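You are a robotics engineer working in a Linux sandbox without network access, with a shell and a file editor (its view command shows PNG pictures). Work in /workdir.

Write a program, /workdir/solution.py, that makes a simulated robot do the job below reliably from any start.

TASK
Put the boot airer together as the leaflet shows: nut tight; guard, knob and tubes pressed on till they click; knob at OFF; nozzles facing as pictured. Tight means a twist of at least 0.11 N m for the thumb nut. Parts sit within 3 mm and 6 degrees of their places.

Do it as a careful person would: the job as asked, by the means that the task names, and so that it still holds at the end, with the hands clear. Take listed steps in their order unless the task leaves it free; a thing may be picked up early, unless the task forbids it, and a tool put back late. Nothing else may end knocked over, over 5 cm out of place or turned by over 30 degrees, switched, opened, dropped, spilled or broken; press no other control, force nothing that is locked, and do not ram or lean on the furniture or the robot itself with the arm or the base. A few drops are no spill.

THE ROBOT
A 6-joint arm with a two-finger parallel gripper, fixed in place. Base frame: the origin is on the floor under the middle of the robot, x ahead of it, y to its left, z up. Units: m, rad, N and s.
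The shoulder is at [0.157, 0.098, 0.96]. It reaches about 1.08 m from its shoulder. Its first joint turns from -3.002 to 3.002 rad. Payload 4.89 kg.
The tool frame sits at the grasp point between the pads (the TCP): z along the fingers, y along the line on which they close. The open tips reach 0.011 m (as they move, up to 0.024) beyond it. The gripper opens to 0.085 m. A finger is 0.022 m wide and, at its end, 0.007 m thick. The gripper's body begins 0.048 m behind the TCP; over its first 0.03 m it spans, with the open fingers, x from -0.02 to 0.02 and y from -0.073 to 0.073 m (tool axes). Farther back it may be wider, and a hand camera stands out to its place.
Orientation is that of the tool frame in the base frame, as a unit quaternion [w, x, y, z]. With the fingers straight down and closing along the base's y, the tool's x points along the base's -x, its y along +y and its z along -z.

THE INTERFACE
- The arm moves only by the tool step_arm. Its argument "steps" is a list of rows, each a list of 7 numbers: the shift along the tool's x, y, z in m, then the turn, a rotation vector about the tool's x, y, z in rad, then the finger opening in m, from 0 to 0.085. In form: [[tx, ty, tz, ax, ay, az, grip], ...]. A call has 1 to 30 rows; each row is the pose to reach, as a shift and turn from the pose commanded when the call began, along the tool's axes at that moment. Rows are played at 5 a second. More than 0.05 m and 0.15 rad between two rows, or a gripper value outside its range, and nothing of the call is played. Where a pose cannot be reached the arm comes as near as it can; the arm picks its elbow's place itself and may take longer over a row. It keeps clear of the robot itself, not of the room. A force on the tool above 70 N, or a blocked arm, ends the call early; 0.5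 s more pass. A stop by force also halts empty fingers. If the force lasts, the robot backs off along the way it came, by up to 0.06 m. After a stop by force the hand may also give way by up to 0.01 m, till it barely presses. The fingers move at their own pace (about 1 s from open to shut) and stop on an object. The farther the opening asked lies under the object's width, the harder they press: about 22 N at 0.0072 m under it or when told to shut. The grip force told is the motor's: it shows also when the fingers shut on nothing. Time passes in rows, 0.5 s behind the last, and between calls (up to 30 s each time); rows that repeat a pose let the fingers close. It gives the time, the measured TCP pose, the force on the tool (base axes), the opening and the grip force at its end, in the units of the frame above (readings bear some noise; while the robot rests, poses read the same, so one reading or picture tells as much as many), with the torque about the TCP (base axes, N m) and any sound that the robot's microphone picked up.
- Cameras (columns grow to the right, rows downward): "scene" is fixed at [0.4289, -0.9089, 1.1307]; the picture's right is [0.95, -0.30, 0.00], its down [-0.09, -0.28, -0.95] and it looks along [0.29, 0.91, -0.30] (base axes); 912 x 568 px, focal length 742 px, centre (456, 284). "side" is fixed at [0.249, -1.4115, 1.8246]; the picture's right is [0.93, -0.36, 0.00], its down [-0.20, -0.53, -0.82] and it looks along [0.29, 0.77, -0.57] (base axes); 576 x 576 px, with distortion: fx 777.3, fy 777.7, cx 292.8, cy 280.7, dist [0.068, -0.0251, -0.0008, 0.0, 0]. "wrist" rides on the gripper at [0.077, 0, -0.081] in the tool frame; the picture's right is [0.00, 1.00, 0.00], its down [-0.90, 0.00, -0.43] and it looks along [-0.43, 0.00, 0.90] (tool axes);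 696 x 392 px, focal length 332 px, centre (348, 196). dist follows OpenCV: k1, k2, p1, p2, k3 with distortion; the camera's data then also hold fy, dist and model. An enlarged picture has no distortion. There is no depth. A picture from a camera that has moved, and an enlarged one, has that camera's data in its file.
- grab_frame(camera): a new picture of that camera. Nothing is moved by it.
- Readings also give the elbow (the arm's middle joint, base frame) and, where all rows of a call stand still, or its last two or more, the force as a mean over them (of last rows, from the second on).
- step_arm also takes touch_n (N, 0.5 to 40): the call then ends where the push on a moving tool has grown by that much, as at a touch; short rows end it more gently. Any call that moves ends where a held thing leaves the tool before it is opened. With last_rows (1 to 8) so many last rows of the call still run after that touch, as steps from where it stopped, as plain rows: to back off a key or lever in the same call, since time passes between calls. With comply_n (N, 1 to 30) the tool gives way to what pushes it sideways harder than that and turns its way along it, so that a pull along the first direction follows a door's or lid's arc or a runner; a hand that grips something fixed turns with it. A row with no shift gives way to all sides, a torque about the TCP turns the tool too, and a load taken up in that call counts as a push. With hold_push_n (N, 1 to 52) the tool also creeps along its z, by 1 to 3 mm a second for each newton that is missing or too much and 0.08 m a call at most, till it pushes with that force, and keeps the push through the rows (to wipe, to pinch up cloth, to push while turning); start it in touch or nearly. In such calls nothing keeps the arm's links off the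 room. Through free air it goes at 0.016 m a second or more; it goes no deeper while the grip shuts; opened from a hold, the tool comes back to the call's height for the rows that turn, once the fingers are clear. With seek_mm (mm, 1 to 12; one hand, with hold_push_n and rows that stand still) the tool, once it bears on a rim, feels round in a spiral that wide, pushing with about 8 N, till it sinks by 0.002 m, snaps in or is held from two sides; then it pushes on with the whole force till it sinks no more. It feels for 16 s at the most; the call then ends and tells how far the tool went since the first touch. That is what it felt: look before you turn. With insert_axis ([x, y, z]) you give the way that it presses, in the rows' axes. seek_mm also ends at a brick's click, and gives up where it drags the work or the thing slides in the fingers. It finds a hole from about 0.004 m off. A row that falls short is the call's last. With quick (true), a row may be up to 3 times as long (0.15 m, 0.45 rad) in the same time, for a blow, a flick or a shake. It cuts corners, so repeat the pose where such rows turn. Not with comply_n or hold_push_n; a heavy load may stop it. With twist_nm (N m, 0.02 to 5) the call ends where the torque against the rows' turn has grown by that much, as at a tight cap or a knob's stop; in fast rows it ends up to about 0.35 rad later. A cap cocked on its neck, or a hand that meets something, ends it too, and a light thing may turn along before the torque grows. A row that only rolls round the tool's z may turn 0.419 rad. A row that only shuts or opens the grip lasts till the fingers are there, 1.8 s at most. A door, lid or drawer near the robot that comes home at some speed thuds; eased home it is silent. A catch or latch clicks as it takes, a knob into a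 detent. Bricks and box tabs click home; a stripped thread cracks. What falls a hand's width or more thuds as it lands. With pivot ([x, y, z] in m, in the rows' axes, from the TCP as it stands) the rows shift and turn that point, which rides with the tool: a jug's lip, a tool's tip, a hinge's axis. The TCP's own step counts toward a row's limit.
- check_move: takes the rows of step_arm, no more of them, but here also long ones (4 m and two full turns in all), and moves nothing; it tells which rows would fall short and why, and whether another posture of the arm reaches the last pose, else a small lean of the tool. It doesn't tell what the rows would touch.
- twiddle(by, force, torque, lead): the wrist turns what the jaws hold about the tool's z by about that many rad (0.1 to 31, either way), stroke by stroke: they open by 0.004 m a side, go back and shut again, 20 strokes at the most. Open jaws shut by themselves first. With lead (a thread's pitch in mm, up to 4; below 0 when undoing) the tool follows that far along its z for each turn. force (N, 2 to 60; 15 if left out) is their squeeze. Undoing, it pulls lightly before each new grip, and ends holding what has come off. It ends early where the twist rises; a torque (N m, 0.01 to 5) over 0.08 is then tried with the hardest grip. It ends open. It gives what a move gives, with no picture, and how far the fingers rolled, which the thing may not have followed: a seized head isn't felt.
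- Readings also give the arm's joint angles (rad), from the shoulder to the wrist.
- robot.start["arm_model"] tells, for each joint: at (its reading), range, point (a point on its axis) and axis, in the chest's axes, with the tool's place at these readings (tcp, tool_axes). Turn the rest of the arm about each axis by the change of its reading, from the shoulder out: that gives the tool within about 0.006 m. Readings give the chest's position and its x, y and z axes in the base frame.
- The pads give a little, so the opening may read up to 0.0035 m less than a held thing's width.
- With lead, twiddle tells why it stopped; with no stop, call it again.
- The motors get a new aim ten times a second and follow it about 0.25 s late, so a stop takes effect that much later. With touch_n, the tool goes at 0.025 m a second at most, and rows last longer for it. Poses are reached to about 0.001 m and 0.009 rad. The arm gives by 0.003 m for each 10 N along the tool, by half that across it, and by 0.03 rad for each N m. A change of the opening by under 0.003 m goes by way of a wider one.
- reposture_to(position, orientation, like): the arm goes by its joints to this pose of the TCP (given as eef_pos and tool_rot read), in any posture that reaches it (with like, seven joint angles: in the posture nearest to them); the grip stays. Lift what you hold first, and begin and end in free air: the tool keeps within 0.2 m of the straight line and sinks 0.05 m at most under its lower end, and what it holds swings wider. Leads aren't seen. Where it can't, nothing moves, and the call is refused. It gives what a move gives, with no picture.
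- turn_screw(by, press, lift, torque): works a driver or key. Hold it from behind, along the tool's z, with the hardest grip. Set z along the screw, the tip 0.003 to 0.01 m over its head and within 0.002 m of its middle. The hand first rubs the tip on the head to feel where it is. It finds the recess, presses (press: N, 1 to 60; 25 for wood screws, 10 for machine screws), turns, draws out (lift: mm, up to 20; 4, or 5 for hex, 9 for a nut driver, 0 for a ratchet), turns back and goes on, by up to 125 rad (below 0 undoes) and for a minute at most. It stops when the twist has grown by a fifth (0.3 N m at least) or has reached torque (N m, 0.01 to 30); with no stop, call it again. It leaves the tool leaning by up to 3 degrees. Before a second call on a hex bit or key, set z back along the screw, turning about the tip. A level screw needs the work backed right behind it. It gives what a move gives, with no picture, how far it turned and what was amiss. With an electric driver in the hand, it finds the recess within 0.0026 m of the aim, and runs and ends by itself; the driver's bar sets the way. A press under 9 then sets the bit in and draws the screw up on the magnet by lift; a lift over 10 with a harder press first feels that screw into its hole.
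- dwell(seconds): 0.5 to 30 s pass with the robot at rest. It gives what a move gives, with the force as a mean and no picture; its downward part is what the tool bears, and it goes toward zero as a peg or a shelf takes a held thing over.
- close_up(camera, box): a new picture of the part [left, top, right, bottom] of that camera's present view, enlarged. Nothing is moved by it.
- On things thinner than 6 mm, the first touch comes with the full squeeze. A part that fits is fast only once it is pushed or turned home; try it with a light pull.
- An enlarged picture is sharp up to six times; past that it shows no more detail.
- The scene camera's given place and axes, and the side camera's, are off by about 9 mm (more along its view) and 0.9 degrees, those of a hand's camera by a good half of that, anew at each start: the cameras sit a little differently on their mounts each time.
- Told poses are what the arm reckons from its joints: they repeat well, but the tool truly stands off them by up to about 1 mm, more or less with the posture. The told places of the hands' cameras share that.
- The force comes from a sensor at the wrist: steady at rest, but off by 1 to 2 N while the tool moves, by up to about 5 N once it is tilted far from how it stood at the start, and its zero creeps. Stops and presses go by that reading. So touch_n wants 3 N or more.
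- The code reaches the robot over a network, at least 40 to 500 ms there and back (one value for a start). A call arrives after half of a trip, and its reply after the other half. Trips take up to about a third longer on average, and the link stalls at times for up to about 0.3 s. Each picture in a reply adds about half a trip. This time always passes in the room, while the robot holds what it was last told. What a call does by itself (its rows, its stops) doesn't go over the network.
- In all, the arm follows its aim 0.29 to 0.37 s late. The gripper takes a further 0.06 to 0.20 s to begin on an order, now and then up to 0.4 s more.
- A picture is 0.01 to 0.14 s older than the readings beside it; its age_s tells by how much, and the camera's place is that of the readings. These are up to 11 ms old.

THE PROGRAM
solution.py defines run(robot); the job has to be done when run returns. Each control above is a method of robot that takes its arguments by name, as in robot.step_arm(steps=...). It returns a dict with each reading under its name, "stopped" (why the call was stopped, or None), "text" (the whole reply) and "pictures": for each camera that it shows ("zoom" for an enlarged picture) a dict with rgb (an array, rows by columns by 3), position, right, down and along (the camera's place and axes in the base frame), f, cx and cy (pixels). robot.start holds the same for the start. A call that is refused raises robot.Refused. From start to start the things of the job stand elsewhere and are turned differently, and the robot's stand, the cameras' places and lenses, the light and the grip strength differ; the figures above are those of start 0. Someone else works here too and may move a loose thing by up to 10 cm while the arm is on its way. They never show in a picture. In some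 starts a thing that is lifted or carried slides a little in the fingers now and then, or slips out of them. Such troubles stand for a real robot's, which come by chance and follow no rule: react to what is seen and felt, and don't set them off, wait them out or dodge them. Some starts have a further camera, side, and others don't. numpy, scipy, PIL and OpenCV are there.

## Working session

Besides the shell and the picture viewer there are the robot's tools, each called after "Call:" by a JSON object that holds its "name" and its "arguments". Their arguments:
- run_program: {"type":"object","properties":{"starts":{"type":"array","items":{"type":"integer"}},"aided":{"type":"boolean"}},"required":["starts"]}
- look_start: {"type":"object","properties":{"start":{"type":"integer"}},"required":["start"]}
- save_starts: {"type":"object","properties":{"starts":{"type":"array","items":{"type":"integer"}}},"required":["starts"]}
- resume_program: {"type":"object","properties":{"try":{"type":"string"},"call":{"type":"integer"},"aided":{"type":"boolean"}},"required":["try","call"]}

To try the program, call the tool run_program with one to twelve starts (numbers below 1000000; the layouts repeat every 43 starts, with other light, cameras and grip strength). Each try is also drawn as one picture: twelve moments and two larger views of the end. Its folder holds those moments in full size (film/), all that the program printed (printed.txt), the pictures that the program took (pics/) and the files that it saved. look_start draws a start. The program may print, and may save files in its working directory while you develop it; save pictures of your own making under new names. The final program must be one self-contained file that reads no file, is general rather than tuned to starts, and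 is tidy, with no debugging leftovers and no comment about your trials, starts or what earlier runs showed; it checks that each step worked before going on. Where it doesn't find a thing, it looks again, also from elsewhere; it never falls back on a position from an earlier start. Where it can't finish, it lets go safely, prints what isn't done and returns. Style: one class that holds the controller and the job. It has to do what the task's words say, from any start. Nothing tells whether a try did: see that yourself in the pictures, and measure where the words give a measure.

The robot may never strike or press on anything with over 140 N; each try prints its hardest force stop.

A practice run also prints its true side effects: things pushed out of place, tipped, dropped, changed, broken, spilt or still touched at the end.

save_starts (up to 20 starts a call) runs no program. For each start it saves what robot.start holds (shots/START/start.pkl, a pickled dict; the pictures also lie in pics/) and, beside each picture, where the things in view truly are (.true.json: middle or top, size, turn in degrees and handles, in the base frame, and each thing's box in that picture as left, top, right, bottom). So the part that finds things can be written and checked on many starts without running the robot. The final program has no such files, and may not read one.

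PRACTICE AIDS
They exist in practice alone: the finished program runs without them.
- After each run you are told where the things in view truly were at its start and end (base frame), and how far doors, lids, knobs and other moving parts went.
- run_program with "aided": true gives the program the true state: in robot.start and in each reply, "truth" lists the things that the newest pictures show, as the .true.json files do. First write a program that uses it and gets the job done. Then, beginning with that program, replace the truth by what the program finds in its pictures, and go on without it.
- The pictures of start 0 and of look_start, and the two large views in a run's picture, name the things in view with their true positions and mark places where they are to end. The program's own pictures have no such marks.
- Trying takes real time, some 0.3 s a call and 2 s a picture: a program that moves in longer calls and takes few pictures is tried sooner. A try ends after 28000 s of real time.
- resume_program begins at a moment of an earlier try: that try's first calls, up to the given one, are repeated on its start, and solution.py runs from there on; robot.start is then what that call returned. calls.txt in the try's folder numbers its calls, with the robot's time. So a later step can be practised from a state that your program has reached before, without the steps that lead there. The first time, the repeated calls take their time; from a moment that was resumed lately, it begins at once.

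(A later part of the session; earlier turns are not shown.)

```bash
cd /workdir; tail -5 /tmp/load.txt; ls dev; cat dev/lg.sh dev/build.sh; nproc; free -g
```

```text
17:30:04 0.23 429
17:31:04 0.08 376
17:32:04 0.22 372
17:33:04 0.08 333
17:34:04 0.03 313
build.sh
e1.py
ed.py
fake.py
io_.py
lg.sh
lib0.py
mont.py
off.py
p1_geo.py
p2_see.py
p3_move.py
p4_job.py
shape.py
shots.py
t_find.py
t_job.py
t_plan.py
v1
#!/bin/bash
# usage: lg.sh run_dir  -> compact log
grep -v -E " twiddle | found (long|short|boot|mitten|drip|air|fan|timer|thumb)" $1/log.txt | sed 's/the force on the tool changed by as much as was asked; the commanded pose now lies on the row.s line, as far along as the tool got/touch/; s/; the commanded pose is now the measured one//' | cut -c1-220
#!/bin/bash
cd /workdir && cat dev/p[0-9]_*.py > solution.py && python3 -m py_compile solution.py && wc -l solution.py
2
               total        used        free      shared  buff/cache   available
Mem:               3           0           3           0           0           3
Swap:              0           0           0
```

```bash
cd /workdir; cat dev/p4_job.py
```

```text
    # ------------------------------------------------------------- knowing the bench

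    def __init__(self, robot):
        self.robot, self.sounds, self.bias = robot, "", np.zeros(6)
        self.shots = 0  #DEV
        self.note(robot.start)
        self.opening, self.load = OPEN, None
        self.mount, self.cast, self.white = np.eye(4), np.ones(3, np.float32), 210.0
        self.lens = self.as_view(robot.start["pictures"]["wrist"], self.width)
        self.base = self.board = None
        self.parts, self.leaflet = [], []
        self.doubt, self.chance = 0, np.random.default_rng(0)

    def log(self, *words):  #DEV
        with open("log.txt", "a") as f:  #DEV
            print(f"{self.now['clock']:.0f} #{self.shots}", *words, file=f)  #DEV
  #DEV
    def tell(self, pose, frame):  #DEV
        d = inv(frame) @ pose  #DEV
        return "[" + " ".join(f"{v:.1f}" for v in d[:3, 3] / MM) + " | " + " ".join(f"{v:.1f}" for v in rotvec(d) / DEG) + "]"  #DEV
  #DEV
    def keep(self, tag, kind, before, pose, quality, views):  #DEV
        import pickle  #DEV
        with open("fits.pkl", "ab") as f:  #DEV
            pickle.dump(dict(tag=tag, kind=kind.name, before=before, pose=pose, quality=quality, views=[v.number for v in views], width=self.width, tool=self.tool, base=self.base, board=self.board, mount=self.mount, cast=self.cast, white=self.white, bias=self.bias, leaflet=[b.points for b in self.leaflet], parts=[(p.kind.name, p.pose, p.seat) for p in self.parts]), f)  #DEV
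  #DEV
    def floors(self):
        """The solids that parts rest on, which the fingers may come close to."""
        return moved(self.board, BOARD[:1] + SEAL_STANDS + BENCH_TOP) + moved(self.base, HEATER)

    def clutter(self, but=None):
        """All other solids, save the part in the hand and the one given."""
        return (moved(self.board, BOARD[5:] + WALL_AND_SHELF) + self.leaflet
                + [body for part in self.parts if part is not but and part is not self.load
                   for body in moved(part.pose, part.kind.bodies)])

    def obstacles(self, but=None):
        return self.floors() + self.clutter(but)

    def find_base(self):
        for y, pitch in [(0.1, 12), (0.3, 12), (-0.15, 12), (0.1, -5), (0.1, 25)]:
            self.glide(shift(HOME[0], y, HOME[2]) @ turn(Y * -pitch * DEG) @ DOWN)
            view = self.look()
            self.base = self.board = self.spot_base(view)
            if self.base is not None:
                return view
        raise Setback("the heater base was not found")

    def tour(self, stops):
        """Pictures from the camera stops; after a setback the stops are shifted a little."""
        self.opening = OPEN
        offset = min(self.doubt, 3) * self.chance.uniform(-0.02, 0.02, 3) * [1, 1, 0]
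        return [self.look() for eye, target, yaw in stops
                if self.gaze(apply(self.board, eye + offset), apply(self.board, target), yaw)]

    def get_bearings(self):
        """Finds the base, calibrates the hand camera on it and finds the parts."""
        views = [self.find_base()]
        self.leaflet = moved(self.board, LEAFLET_ZONE)
        for self.doubt in range(3):
            views += self.tour(CALIBRATION)
            if self.solve_mount(views):
                break
        else:
            raise Setback("the hand camera could not be calibrated")
        self.board, self.doubt = self.base, 0
        overview = self.tour(SURVEY)
        self.solve_mount(views + overview)
        self.board = self.base
        self.learn_cast(views + overview)
        leaflet = self.find_leaflet(overview[:5])
        if leaflet is not None:
            self.leaflet = moved(leaflet, LEAFLET_STAND)
        self.find_parts(views + overview)
        self.log("base", self.tell(self.base, np.eye(4)), "mount", self.tell(self.mount, np.eye(4)), leaflet is not None)  #DEV

    # -------------------------------------------------------------- handling parts

    def close_look(self, kind, pose, margin=0.008):
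        middle = apply(pose, kind.middle)
        points = apply(pose, kind.points)
        return self.look(points + unit(points - middle) * margin)

    def refit(self, part, start, views, nudges, spread, axes=np.eye(4)):
        """Fits a part near a pose, trying nudged starts as long as the fit is poor."""
        kind, middle = part.kind, apply(start, part.kind.middle)
        hiders = self.in_the_way(self.obstacles(part), views, middle, kind.size + 0.01)
        best = start, 0.0
        for way, spin in [(0 * Z, 0 * Z), *nudges]:
            pose = shift(way * MM) @ about(middle, spin * DEG) @ start
            pose, quality = self.fit(kind, pose, views, hiders, 5, spread, axes)
            if kind is KNOB:
                pose = self.aim_knob(pose, views)
            pose, quality = self.fit(kind, pose, views, hiders, 2.5, spread, axes)
            if quality > best[1] + 0.03:
                best = pose, quality
            if best[1] > 0.75:
                break
        return best

    def inspect(self, part, views):
        """Measures a loose part in close views; tells whether it is about where it was thought to be."""
        nudges = [(0 * Z, s * 25 * axis) for axis in (X, Y) for s in (-1, 1)]
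        nudges += [(s * 7 * axis, 0 * Z) for axis in (X, Y) for s in (-1, 1)]
        pose, quality = self.refit(part, part.pose, views, nudges, (8, 8, 3, 10, 10, 20))
        self.log("  inspect", round(quality, 2), self.tell(pose, part.pose), self.tell(pose, self.board)); self.keep("inspect", part.kind, part.pose, pose, quality, views)  #DEV
        if quality < 0.45:
            raise Setback(f"the {part.kind.name} is not where it was")
        before, part.pose = part.pose, self.settled(part.kind, pose)
        return norm(apply(part.pose, part.kind.points) - apply(before, part.kind.points)).max() < 3 * MM

    def pick(self, plan, planner):
        """Looks closely at a part, plans anew if need be, and grips it. Gives the plan that was used."""
        part, views = plan.part, []
        for _ in range(5):
            self.log("plan", part.kind.name, round(plan.cost, 1), plan.info, plan.goal if len(plan.goal) == 2 else "aside")  #DEV
            part.pose, self.opening = plan.frame, plan.opening
            near = part.pose @ plan.grasp @ shift(-Z * HOVER)
            lookouts = [] if views else [near @ shift(0, side, -0.085) for side in (0.07, -0.07, 0)]
            stop = next((far for far in lookouts if self.is_clear(line(near, far, 0.02)) and self.route(far)), near)
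            self.travel(stop)
            views.append(self.close_look(part.kind, part.pose))
            if self.inspect(part, views):
                plan.frame = part.pose
                if stop is near:
                    self.take(plan)
                    return plan
            elif (plan := planner()) is None:
                break
        raise Setback(f"no way was found to take the {part.kind.name}")

    def take(self, plan):
        part, style = plan.part, plan.style
        grasp = part.pose @ plan.grasp
        close = grasp @ shift(-Z * 0.03)
        self.glide(close)
        if self.glide(grasp, 0.005, touch_n=5) and norm(self.tool[:3, 3] - grasp[:3, 3]) > 2.5 * MM:
            self.glide(close)
            raise Setback(f"the fingers met something at the {part.kind.name}")
        self.grip(style.width - SQUEEZE)
        self.log("  grip", self.tell(self.tool, grasp), self.width, self.now["grip_force"], self.now["contact_force"])  #DEV
        if not style.soft and abs(self.width - style.width) > 4.5 * MM:
            self.grip(plan.opening)
            self.glide(close)
            raise Setback(f"the {part.kind.name} was missed")
        self.load, part.hold, part.plan, self.sounds = part, inv(plan.grasp), plan, ""

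    def holding(self):
        return bool(self.load) and (self.load.plan.style.soft or self.width > self.opening + 1.5 * MM)

    def lift(self):
        """Lifts the gripped part with a light pull; tells whether it came up."""
        above = shift(Z * 0.03) @ self.tool
        for pull in (6, 25 if self.load.kind is SEAL else 6):
            stopped = self.glide(above, 0.005, touch_n=pull)
            if not self.holding():
                raise Setback(f"the {self.load.kind.name} slipped from the fingers")
            if not stopped:
                return True
        return False

    def check_hold(self):
        """Measures how the part sits in the fingers; gives how far it has slid."""
        part = self.load
        if not self.holding():
            raise Setback(f"the {part.kind.name} slipped from the fingers")
        start = self.tool @ part.hold
        view = self.close_look(part.kind, start, 0.012)
        across, along = self.tool[:3, 1], start[:3, 2]
        axes = np.eye(4)
        axes[:3, :3] = np.c_[unit(np.cross(across, along)), across, along]
        nudges = [(way * size, 0 * Z) for way in (along, axes[:3, 0]) for size in (-7, 7)]
        nudges += [(0 * Z, across * s * 14) for s in (-1, 1)] + [(-14 * Z, 0 * Z)]
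        pose, quality = self.refit(part, start, [view], nudges, (5, 1.5, 5, 2, 6, 10), axes)
        self.log("  hold", round(quality, 2), self.tell(pose @ inv(part.hold), self.tool), self.width); self.keep("hold", part.kind, start, pose, quality, [view])  #DEV
        if quality < 0.4:
            return 0.0
        part.hold = inv(self.tool) @ pose
        return norm(pose[:3, 3] - start[:3, 3])

    def let_go(self):
        part, self.load = self.load, None
        part.pose = self.tool @ part.hold
        self.grip(part.plan.opening)
        self.glide(self.tool @ shift(-Z * HOVER), 0.02)

    def set_down(self, place):
        """Stands the held part at a pose on the bench."""
        self.travel(shift(Z * 0.03) @ place @ inv(self.load.hold))
        if not self.load.plan.style.soft:
            self.check_hold()
        self.glide(shift(-Z * 3 * MM) @ place @ inv(self.load.hold), 0.003, touch_n=4)
        self.let_go()

    def move_aside(self, part, suits):
        """Moves a part to a clear patch that suits; tells whether there was one."""
        for place in self.free_places(part):
            plan = self.plan_moving(part, place)
            if plan and suits(place):
                carry = place @ inv(part.pose)
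                plan = self.pick(plan, lambda: self.plan_moving(part, carry @ part.pose))
                if not self.lift():
                    raise Setback(f"the {part.kind.name} is stuck")
                self.set_down(plan.goal)
                return True
        return False

    def make_reachable(self, part, step, spots):
        """Lays an awkward part where it can be taken well, or else moves a neighbour away."""
        def suits(place):
            before, part.pose = part.pose, place
            plan = self.plan_fitting(part, step, spots, AWKWARD - 1)
            part.pose = before
            return plan is not None

        if self.move_aside(part, suits):
            return True
        middle = apply(part.pose, part.kind.middle)
        neighbours = sorted((other for other in self.parts if other is not part and not other.seat),
                            key=lambda other: norm(other.pose[:3, 3] - middle) - other.kind.height)
        return any(self.move_aside(other, lambda place: norm(place[:3, 3] - middle) > 0.13)
                   for other in neighbours[:2] if norm(other.pose[:3, 3] - middle) < 0.13)

    # ---------------------------------------------------------------- fitting parts

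    def height(self):
        """How high the held part's underside is over the board."""
        return (inv(self.base) @ self.tool @ self.load.hold)[2, 3]

    def lower(self, height, force, pace=0.003):
        """Lowers the held part straight down to a height or till it pushes with the force."""
        stopped = self.glide(shift(self.base[:3, 2] * (height - self.height())) @ self.tool, pace, touch_n=force)
        self.log("  lower", force, stopped, self.tell(self.tool @ self.load.hold, self.base), self.width)  #DEV

    def insert(self, step, spot, yaw):
        """Brings the held part over its mate and feels it in, down to where it is let go."""
        def over(offset, height):
            return shift(offset) @ self.seat_pose(spot, yaw, height) @ inv(self.load.hold)

        self.travel(over(0 * Z, step.hover))
        depth = step.release - (0 if step.kind is COLLAR else 4 * MM)
        for offset in SPIRAL:
            if self.check_hold() > 3 * MM:
                self.glide(over(offset, step.hover))
                self.check_hold()
            if posture(over(offset, step.release)) is None:
                break
            self.glide(over(offset, step.mouth + 4 * MM))
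            self.glide(over(offset, step.mouth + 4 * MM))
            self.lower(depth, 5)
            if "snap" in self.sounds or self.height() < step.release + 3 * MM:
                return
            if self.height() < step.mouth - 6 * MM:
                self.lower(depth, 12)
                return
            self.glide(over(offset, step.hover))
        raise Setback(f"the {step.kind.name} would not go on")

    def press_home(self):
        """Presses the held part on till it clicks; without a click, a light pull has to show it fast."""
        for force in (10, 18, 26, 35):
            if "snap" in self.sounds:
                return
            self.lower(self.height() - 0.004 - force * 0.0003, force, 0.002)
        if "snap" not in self.sounds and self.lift():
            raise Setback(f"the {self.load.kind.name} did not click")

    def start_nut(self):
        """Starts the held nut on its thread."""
        axis = self.seat_pose(MOTOR, 0, 0)[:3, 3]
        stroke = [shift(-Z * PITCH * spin / 2 / np.pi) @ about(axis, -Z * spin) @ self.tool
                  for spin in np.arange(1, 20) * 0.135]
        self.play(list(takewhile(lambda pose: posture(pose) is not None, stroke)))

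    def tighten(self, nut):
        """Runs the nut down its thread till the twist reaches the torque."""
        height = np.clip((inv(self.base) @ nut.pose)[2, 3], 0.078, 0.086)
        grasp = self.seat_pose(MOTOR, 0, height) @ self.grasp_pose(PINCHES[NUT][0], 0, 0)
        self.opening = 0.036
        self.travel(grasp @ shift(-Z * HOVER))
        self.glide(grasp, 0.02)
        for _ in range(6):
            self.note(self.robot.twiddle(by=31, force=15, torque=TIGHT, lead=PITCH / MM))
            self.log("  twiddled", self.tell(self.tool, self.base), self.now["stopped"], self.now.get("fingers rolled"))  #DEV
            if tight := "torque asked" in str(self.now["stopped"]):
                break
        self.glide(self.tool @ shift(-Z * HOVER))
        if not tight:
            raise Setback("the thumb nut did not come tight")

    def push_down(self, seal, spot):
        """Presses a hanging seal level with its spigot's top, then strokes it down to the deck."""
        def pose(spin, height):
            return self.seat_pose(spot, spin, height + tip(0.024)) @ DOWN

        def cost(spin):
            return (self.crowding([pose(spin, 0.064), pose(spin, 0.1)], self.cargo(0.03), self.floors(),
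                                  self.clutter(seal))
                    + 30 * abs(pose(spin, 0)[:3, 0] @ seal.pose[:3, 2]) + abs(spin) / 90)

        spin = min(range(-150, 151, 15), key=cost)
        self.opening = 0.019
        self.travel(pose(spin, 0.1))
        for opening, depth in ((0.019, 0.076), (0.0275, 0.061)):
            self.grip(opening)
            self.glide(pose(spin, depth), 0.003, touch_n=6)
            self.log("  pushed", self.tell(self.tool, pose(spin, 0)))  #DEV
            self.glide(pose(spin, 0.092))
        self.glide(pose(spin, 0.12))

    def is_seated(self, part, step, spot):
        """Looks at a part on a spot, in doubt also from the sides; tells whether it sits right."""
        kind, views = part.kind, []
        yaw = rotvec(inv(self.base) @ part.pose)[2] / DEG
        yaw = min(step.yaws or [yaw], key=lambda right: abs(wrap(right - yaw, 360)))
        seat = self.seat_pose(spot, yaw, step.seat)
        middle = apply(seat, kind.middle)
        nudges = [((part.pose - seat)[:3, 3] / MM, rotvec(part.pose @ inv(seat)) / DEG)]
        nudges += [(Z * up, 0 * Z) for up in (6, 12, 18, 24)]
        for side in (0, 1, -1):
            if side:
                self.opening = OPEN
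                self.gaze(middle + (-0.09, 0.06 * side, 0.21), middle)
            views.append(self.close_look(kind, seat, 0.016))
            pose, quality = self.refit(part, seat, views, nudges, (1 + 4 * abs(side),) * 2 + (8, 4, 4, 20))
            self.log("  seated", round(quality, 2), self.tell(pose, seat)); self.keep("seated", kind, seat, pose, quality, views)  #DEV
            error = inv(seat) @ pose
            if (quality > 0.55 and norm(error[:2, 3]) < 2.5 * MM and -4 * MM < error[2, 3] < 2.2 * MM
                    and angle(error[:3, 2], Z) < 4.5 * DEG
                    and (not step.yaws or abs(rotvec(error)[2]) < 3.5 * DEG)):
                part.pose = seat
                return True
        if quality < 0.55:
            raise Setback(f"the {kind.name} is not on its seat")
        part.pose = pose
        return False

    def spot_under(self, part, step):
        """The free spot that a part is on, if any."""
        where = apply(inv(self.base) @ part.pose, part.kind.middle)[:2] / MM
        return next((spot for spot in self.free_spots(step) if norm(where - spot) < 7), None)

    def confirm(self, part, step):
        """Counts a part on a spot as fitted if it sits right; a seal is helped down if need be."""
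        for remedies_left in (2, 1, 0):
            spot = self.spot_under(part, step)
            if spot and self.is_seated(part, step, spot):
                part.seat = spot
                return True
            if not (remedies_left and part.kind is SEAL and self.spot_under(part, step)):
                return False
            self.push_down(part, spot)

    def fit_next(self, step):
        """Fits one more part of a step, the most awkward first, or makes it easier to take."""
        spots = self.free_spots(step)
        parts = [part for part in self.parts if part.kind is step.kind and not part.seat]
        if not parts:
            raise Setback(f"a {step.kind.name} was not found")
        astray = [part for part in parts if (inv(self.base) @ part.pose)[2, 3] > 0.045]
        if astray and not step.clicks and step.kind is not NUT and self.confirm(astray[0], step):
            return
        parts = astray or parts
        plans = [plan for plan in (self.plan_fitting(part, step, spots, AWKWARD) for part in parts) if plan]
        if not plans and self.make_reachable(parts[0], step, spots):
            return
        plan = max(plans, key=lambda plan: plan.cost) if plans else self.plan_fitting(parts[0], step, spots)
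        if plan is None:
            raise Setback(f"the {step.kind.name} cannot be taken")
        part = plan.part
        spot, yaw = self.pick(plan, lambda: self.plan_fitting(part, step, spots)).goal
        if self.lift():
            self.insert(step, spot, yaw)
            if step.clicks:
                self.press_home()
            if part.kind is NUT:
                self.start_nut()
        elif not self.spot_under(part, step):
            raise Setback(f"the {step.kind.name} is stuck")
        elif part.kind is KNOB:
            self.glide(self.seat_pose(spot, yaw, self.height()) @ inv(part.hold), twist_nm=0.1)
        self.let_go()
        if part.kind is NUT:
            self.tighten(part)
        self.confirm(part, step)

    def recover(self):
        """Frees the hand after a setback: what it holds goes back to where it came from."""
        if self.load:
            self.grip(self.opening)
        if not self.holding():
            self.load = None
        elif self.height() > 0.09 or self.lift():
            self.set_down(self.load.pose)
        else:
            self.let_go()

    def free_spots(self, step):
        taken = [part.seat for part in self.parts if part.kind is step.kind]
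        return [spot for spot in step.spots if spot not in taken]

    def do_step(self, step):
        self.doubt, fresh = 0, True
        for _ in range(3 * len(step.spots) + 6):
            try:
                if not fresh:
                    self.recover()
                    self.find_parts(self.tour(SURVEY))
                self.fit_next(step)
                fresh = True
            except (Setback, self.robot.Refused) as setback:
                print(f"Trying again: {setback}.")
                self.log("SETBACK", setback)  #DEV
                self.doubt, fresh = self.doubt + 1, False
                if self.now["clock"] > 1700: break  #DEV
            if not self.free_spots(step):
                return
        raise Setback(f"the {step.kind.name} could not be fitted")

    def withdraw(self):
        """Leaves the hand empty and clear of everything."""
        for _ in range(3):
            try:
                self.recover()
                self.travel(shift(HOME) @ DOWN)
                return
            except (Setback, self.robot.Refused) as setback:
                print(f"While withdrawing: {setback}.")

    def work(self):
        try:
            self.get_bearings()
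            import os  #DEV
            if os.path.exists("/workdir/dev/hook.py"): exec(open("/workdir/dev/hook.py").read(), globals()); hook(self)  #DEV
            for step in STEPS:
                self.do_step(step)
        except (Setback, self.robot.Refused) as setback:
            print(f"Stopped: {setback}.")
        if self.base is not None:
            self.withdraw()
        missing = [f"{len(self.free_spots(step))} {step.kind.name}" for step in STEPS if self.free_spots(step)]
        print("Not fitted: " + ", ".join(missing) + "." if missing else "The boot airer is assembled.")


def run(robot):
    Assembler(robot).work()
```

```bash
cd /workdir; cat dev/p1_geo.py
```

```text
"""Assembles the boot airer: finds each part with the hand camera, fits it and checks it."""
from functools import lru_cache
from itertools import product, takewhile

import cv2
import numpy as np
from scipy.optimize import least_squares
from scipy.spatial import ConvexHull
from scipy.spatial.transform import Rotation

MM = 0.001
DEG = np.pi / 180
X, Y, Z = np.eye(3)


class Record:
    """A plain bundle of named values."""

    def __init__(self, **values):
        vars(self).update(values)


# ---------------------------------------------------------------------- poses

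def shift(*xyz):
    pose = np.eye(4)
    pose[:3, 3] = np.ravel(xyz)
    return pose


def turn(rotvec):
    pose = np.eye(4)
    pose[:3, :3] = cv2.Rodrigues(np.asarray(rotvec, float))[0]
    return pose


def inv(pose):
    return np.linalg.inv(pose)


def apply(pose, points):
    return np.asarray(points) @ pose[:3, :3].T + pose[:3, 3]


def rotvec(pose):
    return Rotation.from_matrix(pose[:3, :3]).as_rotvec()


def about(point, vector):
    return shift(point) @ turn(vector) @ shift(-np.asarray(point))


def norm(vector):
    return np.linalg.norm(vector, axis=-1)


def unit(vector):
    return vector / (norm(vector)[..., None] + 1e-12)


def angle(a, b):
    return np.arctan2(norm(np.cross(a, b)), np.dot(a, b))


def swing(a, b):
    """The shortest turn that takes direction a to direction b."""
    return unit(np.cross(a, b)) * angle(a, b)


def line(start, end, step=0.045, turn_step=0.13):
    """Evenly spaced poses from just after start up to end."""
    way, spin = end[:3, 3] - start[:3, 3], rotvec(inv(start) @ end)
    count = int(max(norm(way) / step, norm(spin) / turn_step)) + 1
    return [shift(way * t) @ start @ turn(spin * t) for t in np.arange(1, count + 1) / count]


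def wrap(value, period=2 * np.pi):
    return (value + period / 2) % period - period / 2


def ramp(value, zero, one):
    return np.clip((value - zero) / (one - zero), 0, 1)


DOWN = turn(Y * np.pi)


# --------------------------------------------- convex solids (arguments in mm)

def circle(radius, z, count=48, at=(0, 0)):
    a = np.arange(count) * 2 * np.pi / count
    return np.c_[at[0] + radius * np.cos(a), at[1] + radius * np.sin(a), np.full(count, z)] * MM


def bounded(points, planes):
    return Record(points=points, planes=planes, bounds=np.array([points.min(0), points.max(0)]))


def solid(points):
    """A convex body: its corners and its largest faces."""
    hull = ConvexHull(points)
    a, b, c = points[hull.simplices].transpose(1, 0, 2)
    planes, face = np.unique(hull.equations.round(6), axis=0, return_inverse=True)
    area = np.bincount(face.ravel(), norm(np.cross(b - a, c - a)))
    return bounded(points[hull.vertices], planes[np.argsort(-area)[:50]])


def drum(*profile, at=(0, 0)):
    return solid(np.vstack([circle(radius, z, at=at) for radius, z in profile]))


def box(xs, ys, zs, pose=np.eye(4)):
    return solid(apply(pose, np.array(list(product(xs, ys, zs))) * MM))


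def slab(outline, half, rounding):
    """An (x, z) outline drawn out along y and swollen by its edge radius."""
    ball = np.vstack([circle(rounding * np.cos(a), rounding * np.sin(a), 16)
                      for a in np.linspace(-90, 90, 7) * DEG])[:, [0, 2, 1]]
    core = np.array([(x, y, z) for x, z in outline for y in (-half, half)]) * MM
    return solid((core[:, None] + ball).reshape(-1, 3))


def moved(pose, bodies):
    return [bounded(apply(pose, body.points), body.planes @ inv(pose)) for body in bodies]


def skin(bodies, step, margin):
    """Small balls (x, y, z, radius) spread over the bodies' faces."""
    points = []
    for body in bodies:
        for corners in body.points[ConvexHull(body.points).simplices]:
            n = int(norm(corners - np.roll(corners, 1, 0)).max() / (step * MM)) + 1
            points += [np.array([(i, j, n - i - j) for i in range(n + 1)
                                 for j in range(n + 1 - i)]) @ corners / n]
    points = np.vstack([body.points for body in bodies] + points)
    points = points[np.unique((points / (step * MM)).round(), axis=0, return_index=True)[1]]
    return np.c_[points, np.full(len(points), margin * MM)]


def gap(balls, bodies, enough=0.03):
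    """The least distance from the balls to the bodies, counted up to enough."""
    low, high = balls[:, :3] - balls[:, 3:], balls[:, :3] + balls[:, 3:]
    bounds = np.array([body.bounds for body in bodies])
    apart = np.maximum(bounds[:, 0] - high.max(0), low.min(0) - bounds[:, 1]).max(1)
    for i in np.flatnonzero(apart < enough):
        near = balls[np.maximum(bounds[i, 0] - high, low - bounds[i, 1]).max(1) < enough]
        if len(near):
            planes = bodies[i].planes
            distance = (near[:, :3] @ planes[:, :3].T + planes[:, 3]).max(1) - near[:, 3]
            enough = min(enough, distance.min())
    return enough


def crossing(bodies, eye, points, grow=0.0):
    """Where the sight line to each point enters each body (1 at the point, inf for a miss)."""
    planes = np.vstack([body.planes for body in bodies]).astype(np.float32)
    first = np.cumsum([0] + [len(body.planes) for body in bodies[:-1]])
    slope = (points - eye).astype(np.float32) @ planes[:, :3].T + 1e-12
    t = (grow - planes[:, :3] @ eye - planes[:, 3]).astype(np.float32) / slope
    enter = np.maximum.reduceat(np.where(slope < 0, t, 0), first, axis=1)
    leave = np.minimum.reduceat(np.where(slope > 0, t, np.inf), first, axis=1)
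    return np.where(enter < leave, enter, np.inf)


# ------- marks: rows of (point, direction toward the brighter side, face normal)

def rim(radius, z, bright, count=32):
    """A circular edge on a top face; bright is +1 if it is lighter outside, else -1."""
    return np.c_[circle(radius, z, count), bright * unit(circle(1, 0, count)), np.tile(Z, (count, 1))]


def stripe(centre, along, across, length, width, bright, count=3):
    """The outline of a printed bar on the face whose normal is along x across."""
    sides = [(along * length * u + across * s * width / 2, across * s)
             for u in np.linspace(-0.36, 0.36, count) for s in (-1, 1)]
    ends = [(along * s * length / 2, along * s) for s in (-1, 1)]
    return np.array([np.r_[(centre + spot) * MM, out * bright, np.cross(along, across)]
                     for spot, out in sides + ends])


# ---------------------------------------------------------------------- parts

RED, BLUE, ORANGE, BRASS, GREY, BLACK, WHITE = range(7)
HUES = {RED: ((-25, -15, 11, 16), 0.3), BLUE: ((185, 200, 240, 255), 0.22),
        ORANGE: ((10, 15, 26.5, 29), 0.35), BRASS: ((35, 38, 60, 75), 0.42)}
SHADES = {GREY: (-1, 0, 0.7, 0.85), BLACK: (-1, 0, 0.36, 0.48), WHITE: (0.55, 0.7, 9, 10)}


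def kind(name, colours, bodies, marks, period=0, reversible=False, lying=()):
    """A sort of part. period: the turn (degrees) after which it looks the same, 0 if round."""
    points = np.vstack([body.points for body in bodies])
    height = points[:, 2].max()
    rests = [turn(X * tilt * DEG) @ shift(0, 0, -height / 2) for tilt in (0, *lying)]
    rests = [shift(0, 0, -apply(rest, points)[:, 2].min()) @ rest for rest in rests]
    marks = np.vstack(marks)
    if reversible:
        marks = np.vstack([marks, marks * np.tile([1, -1, -1], 3) + np.eye(9)[2] * height])
    cloud = np.random.default_rng(0).uniform(points.min(0) - 0.01, points.max(0) + 0.01, (6000, 3))
    depth = np.min([(cloud @ body.planes[:, :3].T + body.planes[:, 3]).max(1) for body in bodies], 0)
    inside, outside = (cloud[np.abs(depth - middle) < 0.003][:100] for middle in (-0.003, 0.007))
    return Record(name=name, colours=colours, bodies=bodies, marks=marks, points=points,
                  inside=inside, outside=outside, skin=skin(bodies, 6, 0),
                  height=height, middle=Z * height / 2, size=norm(points - Z * height / 2).max(),
                  period=period * DEG, reversible=reversible, rests=rests)


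def tube(name, length):
    return kind(name, [GREY], [drum((15.4, 0), (16, 0.6), (16, length - 0.6), (15.4, length))],
                [rim(13.1, length, 1, 48)], reversible=True, lying=[90])


STUB = [drum((11, 0), (12.4, 1.5), (12.4, 18)), drum((17.3, 18), (17.3, 26), (15.5, 28))]
FAN = kind("fan wheel", [BLUE],
           [drum((10, 0), (10, 18))]
           + [box((9, 23.7), (-0.7, 0.7), (-5.2, 5.2),
                  turn(Z * k * 45 * DEG) @ shift(0, 0, 6 * MM) @ turn(X * 30 * DEG))
              for k in range(8)],
           [rim(9.7, 18, -1), rim(5.5, 18, 1)], period=45)
NUT = kind("thumb nut", [BRASS], [drum((12, 0), (12, 11))],
           [rim(11.8, 11, -1), rim(5.3, 11, 1)], reversible=True, lying=[90])
GUARD = kind("fan guard", [GREY], [drum((30, 0), (30, 50))],
             [rim(26.9, 50, 1, 48)], lying=[90])
FILTER = kind("air filter", [WHITE, BLACK], [drum((25, 0), (26, 1), (26, 15), (25, 16))],
              [rim(23, 16.2, -1, 48)])
KNOB = kind("timer knob", [BLACK], [drum((17, 0), (17, 16), (15, 18))],
            [rim(15, 18, -1), stripe((8.6, 0, 18.4), X, Y, 13.2, 3.3, -1, 9)], period=360)
SEAL = kind("seal ring", [RED], [drum((18.5, 0), (19.5, 1), (19.5, 5), (18.5, 6))],
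            [rim(18.5, 6, -1), rim(14, 6, 1)], reversible=True)
SHORT, LONG = tube("short tube", 80), tube("long tube", 125)
COLLAR = kind("drip collar", [BLUE], [drum((27, 0), (29.3, 2), (29.4, 13)), drum((20, 0), (20, 16))],
              [rim(26.8, 13, 1), rim(20, 16, -1), rim(17.3, 16, 1)])
BOOT = kind("boot nozzle", [ORANGE],
            STUB + [slab([(12.6, 31), (12.6, 47), (11.5, 51), (8.5, 54), (4.5, 55), (-42.6, 55),
                          (-42.6, 47.5), (-40.5, 44.5), (-15.5, 31)], 12, 3)],
            [stripe((x, 0, 58.2), Y, -X, 18, 2.6, 1) for x in (-16, -23, -30, -37)],
            period=360, lying=[94, -94])
MITTEN = kind("mitten nozzle", [ORANGE],
              STUB + [slab([(s * x, z) for s in (-1, 1) for x, z in
                            [(14, 31), (21.8, 48), (22.2, 52), (20.1, 63), (18, 69.5), (13.5, 73.5),
                             (9, 75)]], 6, 3)],
              [stripe((x, s * 9.2, 55), Z, s * X, 26, 2.4, 1) for x in (-12, -4, 4, 12) for s in (-1, 1)],
              period=180, lying=[99])
LEAFLET = kind("leaflet", [WHITE], [box((0, 3), (-210, 210), (0, 297), turn(Y * 30 * DEG))],
               [np.zeros((0, 9))], period=360)
STOCK = [(GUARD, 1), (LONG, 2), (SHORT, 2), (BOOT, 2), (MITTEN, 2), (COLLAR, 2), (FILTER, 1),
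         (FAN, 1), (SEAL, 4), (KNOB, 1), (NUT, 1)]

# The heater base: x toward its back, y to its left, z up from the work board (mm).
DECK = 54
MOTOR, SPINDLE = (-40, 40), (-46, -52)
MITTEN_SPIGOTS, BOOT_SPIGOTS = [(-20, 128), (-20, -128)], [(50, 62), (50, -62)]
SPIGOTS = MITTEN_SPIGOTS + BOOT_SPIGOTS
HOLES = np.array([(*at, 78) for at in SPIGOTS]) * MM
HEATER = ([box((-90, 90), (-160, 160), (0, DECK)), drum((27, DECK), (27, 60), at=MOTOR),
           drum((4, 60), (4, 86), at=MOTOR), drum((3, DECK), (3, 66), at=SPINDLE)]
          + [drum((12.5, DECK), (12.5, 78), at=at) for at in SPIGOTS])

# The work board that carries the base, with its stands and holders, and the bench under it.
BENCH = -10
SEAL_STANDS = [drum((16, 0), (16, 8), at=(-212, y)) for y in (-310, -235, 235, 310)]
BOARD = ([box((-260, 110), (-450, 450), (BENCH, 0))] + SEAL_STANDS
         + [drum((19, 0), (19, 16), at=(-88, y)) for y in (-320, -235, 235, 320)]
         + [drum((12.5, 0), (12.5, 16), at=(38, y)) for y in (-310, -235, 235, 310)])
PATCHES = [(-170, y) for y in (0, 60, -60, 120, -120)] + list(product((-160, -20), (-390, 390)))
LEAFLET_STAND = [solid(np.vstack([LEAFLET.points, LEAFLET.points * [1, 1, 0]])),
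                 box((0, 160), (-235, 235), (-6, -2))]
LEAFLET_ZONE = [slab([(135, 0), (330, 0), (275, 250), (330, 250)], 330, 5)]
BENCH_TOP = [box((-285, 600), (-590, 620), (-60, BENCH))]
WALL_AND_SHELF = [box((-900, 600), (620, 700), (-700, 900)), box((122, 600), (-600, 620), (592, 1200))]

# The space over the board that is searched for parts.
CELL, CORNER, GRID = 0.004, np.array([-0.31, -0.6, -0.01]), (165, 304, 35)

# Camera stops over the board: (eye, target, roll of the hand in degrees).
CALIBRATION = [(eye, (0, 0, 0.07), yaw) for eye, yaw in
               [((-0.05, 0.24, 0.36), -80), ((-0.06, -0.02, 0.40), -80), ((0.02, 0, 0.36), 0),
                ((-0.06, 0.02, 0.40), 80), ((-0.05, -0.24, 0.36), 80)]]
SURVEY = ([((-0.08, y, 0.41), (0.09, 0.95 * y, 0), 0) for y in np.linspace(-0.48, 0.48, 5)]
          + [((-0.28, y, 0.40), (-0.13, 0.95 * y, 0), 0) for y in np.linspace(0.48, -0.48, 5)])


# ---------------------------------------------------------- the leaflet's steps

def pinch(width, height, depth, floor=2, spins=range(0, 360, 15), lean=30, aside=(0, 0), slacks=(14, 7),
          cost=0, soft=False):
    """A way to hold a part (mm, degrees).

    The pads meet it at this height and the tips reach depth farther, but never under floor.
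    spins: the hand's turns about the part's axis. lean: its greatest lean off that axis.
    slacks: how much wider than the part the fingers come in. soft: the grip squashes the part.
    """
    return Record(width=width * MM, height=height, depth=depth, floor=floor, spins=spins, aside=aside,
                  leans=range(-lean, lean + 1, 10), slacks=slacks, cost=cost, soft=soft)


BY_THE_FLANGE = pinch(34.5, 18, 8, -20, spins=[90, 270], lean=130, cost=16)
PINCHES = {
    FAN: [pinch(47, 7, 4.5, spins=range(0, 360, 45)), pinch(19.5, 16, 3.5, 12.5, lean=0, cost=6)],
    NUT: [pinch(23.5, 7, 5, lean=20)],
    GUARD: [pinch(59.5, 38, 10, lean=130)],
    KNOB: [pinch(33.5, 10, 7, spins=np.arange(11.25, 360, 22.5), lean=40)],
    FILTER: [pinch(52, 12, 3.3, 8.7, lean=20)],
    SEAL: [pinch(12, 4.3, 2.3, lean=0, aside=(0, 13.2), slacks=[7.5]),
           *(pinch(39, 3, depth, -20, lean=90, cost=3 - depth, soft=True) for depth in (3, 1.7, 0.5))],
    SHORT: [pinch(32, 64 - 16 * n, 8, lean=130, cost=1.6 * n) for n in range(3)],
    LONG: [pinch(32, 109 - 16 * n, 8, lean=130, cost=1.6 * n) for n in range(4)],
    COLLAR: [pinch(58, 8, 5.5)],
    MITTEN: [pinch(18, 60, 10, spins=[0, 180], lean=50),
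             pinch(50.5, 51, 7, spins=[90, 270], lean=130, cost=4), BY_THE_FLANGE],
    BOOT: [*(pinch(30, 47, 8, spins=[90 - 90 * s], lean=50, aside=(-5 * s, 0)) for s in (1, -1)),
           *(pinch(61, 47, 7, spins=[90 * s], lean=130, aside=(0, 15 * s), cost=4) for s in (1, -1)),
           BY_THE_FLANGE]}


def step(kind, spots, seat, mouth, release=None, yaws=None, clicks=False):
    """Parts of a kind go on at the spots.

    Heights of a part's underside (mm): where it sits, where it first meets its mate, and where the
    hand lets it go. yaws: the ways that it may face (degrees), if that matters.
    """
    return Record(kind=kind, spots=spots, seat=seat * MM, mouth=mouth * MM, hover=(max(mouth, 78) + 14) * MM,
                  release=(release or seat) * MM, yaws=yaws, clicks=clicks)


PITCH, TIGHT = 1.25 * MM, 0.16
AWKWARD = 16
SPIRAL = [apply(turn(Z * 2.4 * n), -X * np.sqrt(n) * 0.65 * MM) for n in range(18)]
STEPS = [step(FAN, [MOTOR], 60, 86),
         step(NUT, [MOTOR], 78, 86, release=84),
         step(GUARD, [MOTOR], DECK, 86, clicks=True),
         step(KNOB, [SPINDLE], DECK, 66, yaws=[0], clicks=True),
         step(FILTER, [MOTOR], 97, 104),
         step(SEAL, SPIGOTS, DECK, 78, release=77),
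         step(SHORT, MITTEN_SPIGOTS, 60, 78, clicks=True),
         step(LONG, BOOT_SPIGOTS, 60, 78, clicks=True),
         step(COLLAR, BOOT_SPIGOTS, 60, 185, release=124),
         step(MITTEN, MITTEN_SPIGOTS, 122, 140, yaws=[90, 270]),
         step(BOOT, BOOT_SPIGOTS, 167, 185, yaws=[0])]


# --------------------------------------------------------------- hand and arm

CAMERA = shift(0.077, 0, -0.0807) @ turn(Y * -25.5 * DEG) @ turn(Z * 90 * DEG)
OPEN, HOVER, SQUEEZE = 0.085, 0.045, 0.008
HOME = np.array([0.5, 0.1, 1.12])


def tip(opening):
    """How far the finger tips reach beyond the TCP."""
    return np.sqrt(0.0567 ** 2 - (opening / 2 - 0.0054) ** 2) - 0.0319


@lru_cache(maxsize=None)
def hand(opening_mm):
    """The hand's solids in the tool frame; the first four are the fingers."""
    y, z = opening_mm / 2, tip(opening_mm * MM) / MM

    def pair(half, outline):
        return [solid(np.array([(x, s * a, b) for x in (-half, half) for a, b in outline]) * MM)
                for s in (-1, 1)]

    return (pair(11, [(y, z), (y + 7, z), (y, z - 38), (y + 7, z - 38)])
            + pair(8, [(y + 7, z - 5), (y + 14, z - 10), (y + 14, z - 40), (y, z - 40)])
            + pair(14, [(y, z - 38), (y + 14, z - 36), (y + 31, z - 43), (y + 33, z - 52),
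                        (68, -76), (63, -98), (10, -98), (y, z - 52)])
            + pair(20, [(y, z - 42), (y + 12, z - 42), (y + 12, z - 54), (20, -80), (6, -70)])
            + [box((-16, 16), (-30, 30), (-48, -105)), drum((39, -98), (39, -160)),
               box((-57, -30), (-20, 20), (-84, -126)), box((30, 80), (-8, 8), (-102, -128)),
               box((-14, 14), (-13, 13), (-35, -2), CAMERA)])


@lru_cache(maxsize=None)
def hand_skin(opening_mm):
    solids = hand(opening_mm)
    return np.vstack([skin(solids[:4], 3.5, 1), skin(solids[4:9], 8, 3), skin(solids[9:], 12, 8)])


SHOULDER = np.array([0.06, 0, 0.96])
UPPER_ARM, FOREARM, SIDESTEP, WRIST_LINK, HAND_LENGTH = 0.425, 0.392, 0.134, 0.1, 0.242


def posture(pose):
    """Swing, upper arm and forearm slopes, and the hand's pitch, cant and roll; None if out of reach."""
    wrist = apply(pose, -Z * HAND_LENGTH) - SHOULDER
    if norm(wrist[:2]) < 0.27:
        return None
    heading = np.arctan2(wrist[1], wrist[0]) - np.arcsin(SIDESTEP / norm(wrist[:2]))
    back = turn(-Z * heading)
    m = back @ pose @ DOWN
    pitch, cant, roll = np.arctan2(m[0, 2], m[2, 2]), -np.arcsin(m[1, 2]), np.arctan2(m[1, 0], m[1, 1])
    out, _, up = apply(back, wrist) - apply(turn(Y * pitch), X * WRIST_LINK)
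    cosine = (out ** 2 + up ** 2 - UPPER_ARM ** 2 - FOREARM ** 2) / (2 * UPPER_ARM * FOREARM)
    if not -0.92 < cosine < 0.97 or abs(cant) > 72 * DEG or abs(roll) > 2.92:
        return None
    bend = np.arccos(cosine)
    upper = np.arctan2(out, up) - np.arctan2(FOREARM * np.sin(bend), UPPER_ARM + FOREARM * cosine)
    if not -1.05 < upper + bend - pitch < 4.6:
        return None
    return np.array([heading, upper, upper + bend, pitch, cant, roll])


def stance(angles):
    """The tool's pose at a posture, and balls that cover the forearm and wrist."""
    heading, upper, fore, pitch, cant, roll = angles
    root = shift(SHOULDER) @ turn(Z * heading)
    elbow = apply(turn(Y * upper), Z * UPPER_ARM)
    first = elbow + apply(turn(Y * fore), Z * FOREARM)
    second = first + Y * SIDESTEP
    wrist = shift(second) @ turn(Y * pitch) @ shift(X * WRIST_LINK) @ turn(X * cant) @ turn(Z * roll) @ DOWN
    chain = [(elbow, first, 14, 0.05), (first - Y * 0.02, second - Y * 0.04, 5, 0.05),
             (1.2 * second - 0.2 * wrist[:3, 3], wrist[:3, 3], 5, 0.05),
             (wrist[:3, 3], apply(wrist, Z * 0.07), 4, 0.05)]
    balls = np.vstack([np.c_[apply(root, np.linspace(a, b, n)), np.full(n, r)] for a, b, n, r in chain])
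    return root @ wrist @ shift(Z * HAND_LENGTH), balls


class Setback(Exception):
    """A step did not work out; it may be tried again."""
```

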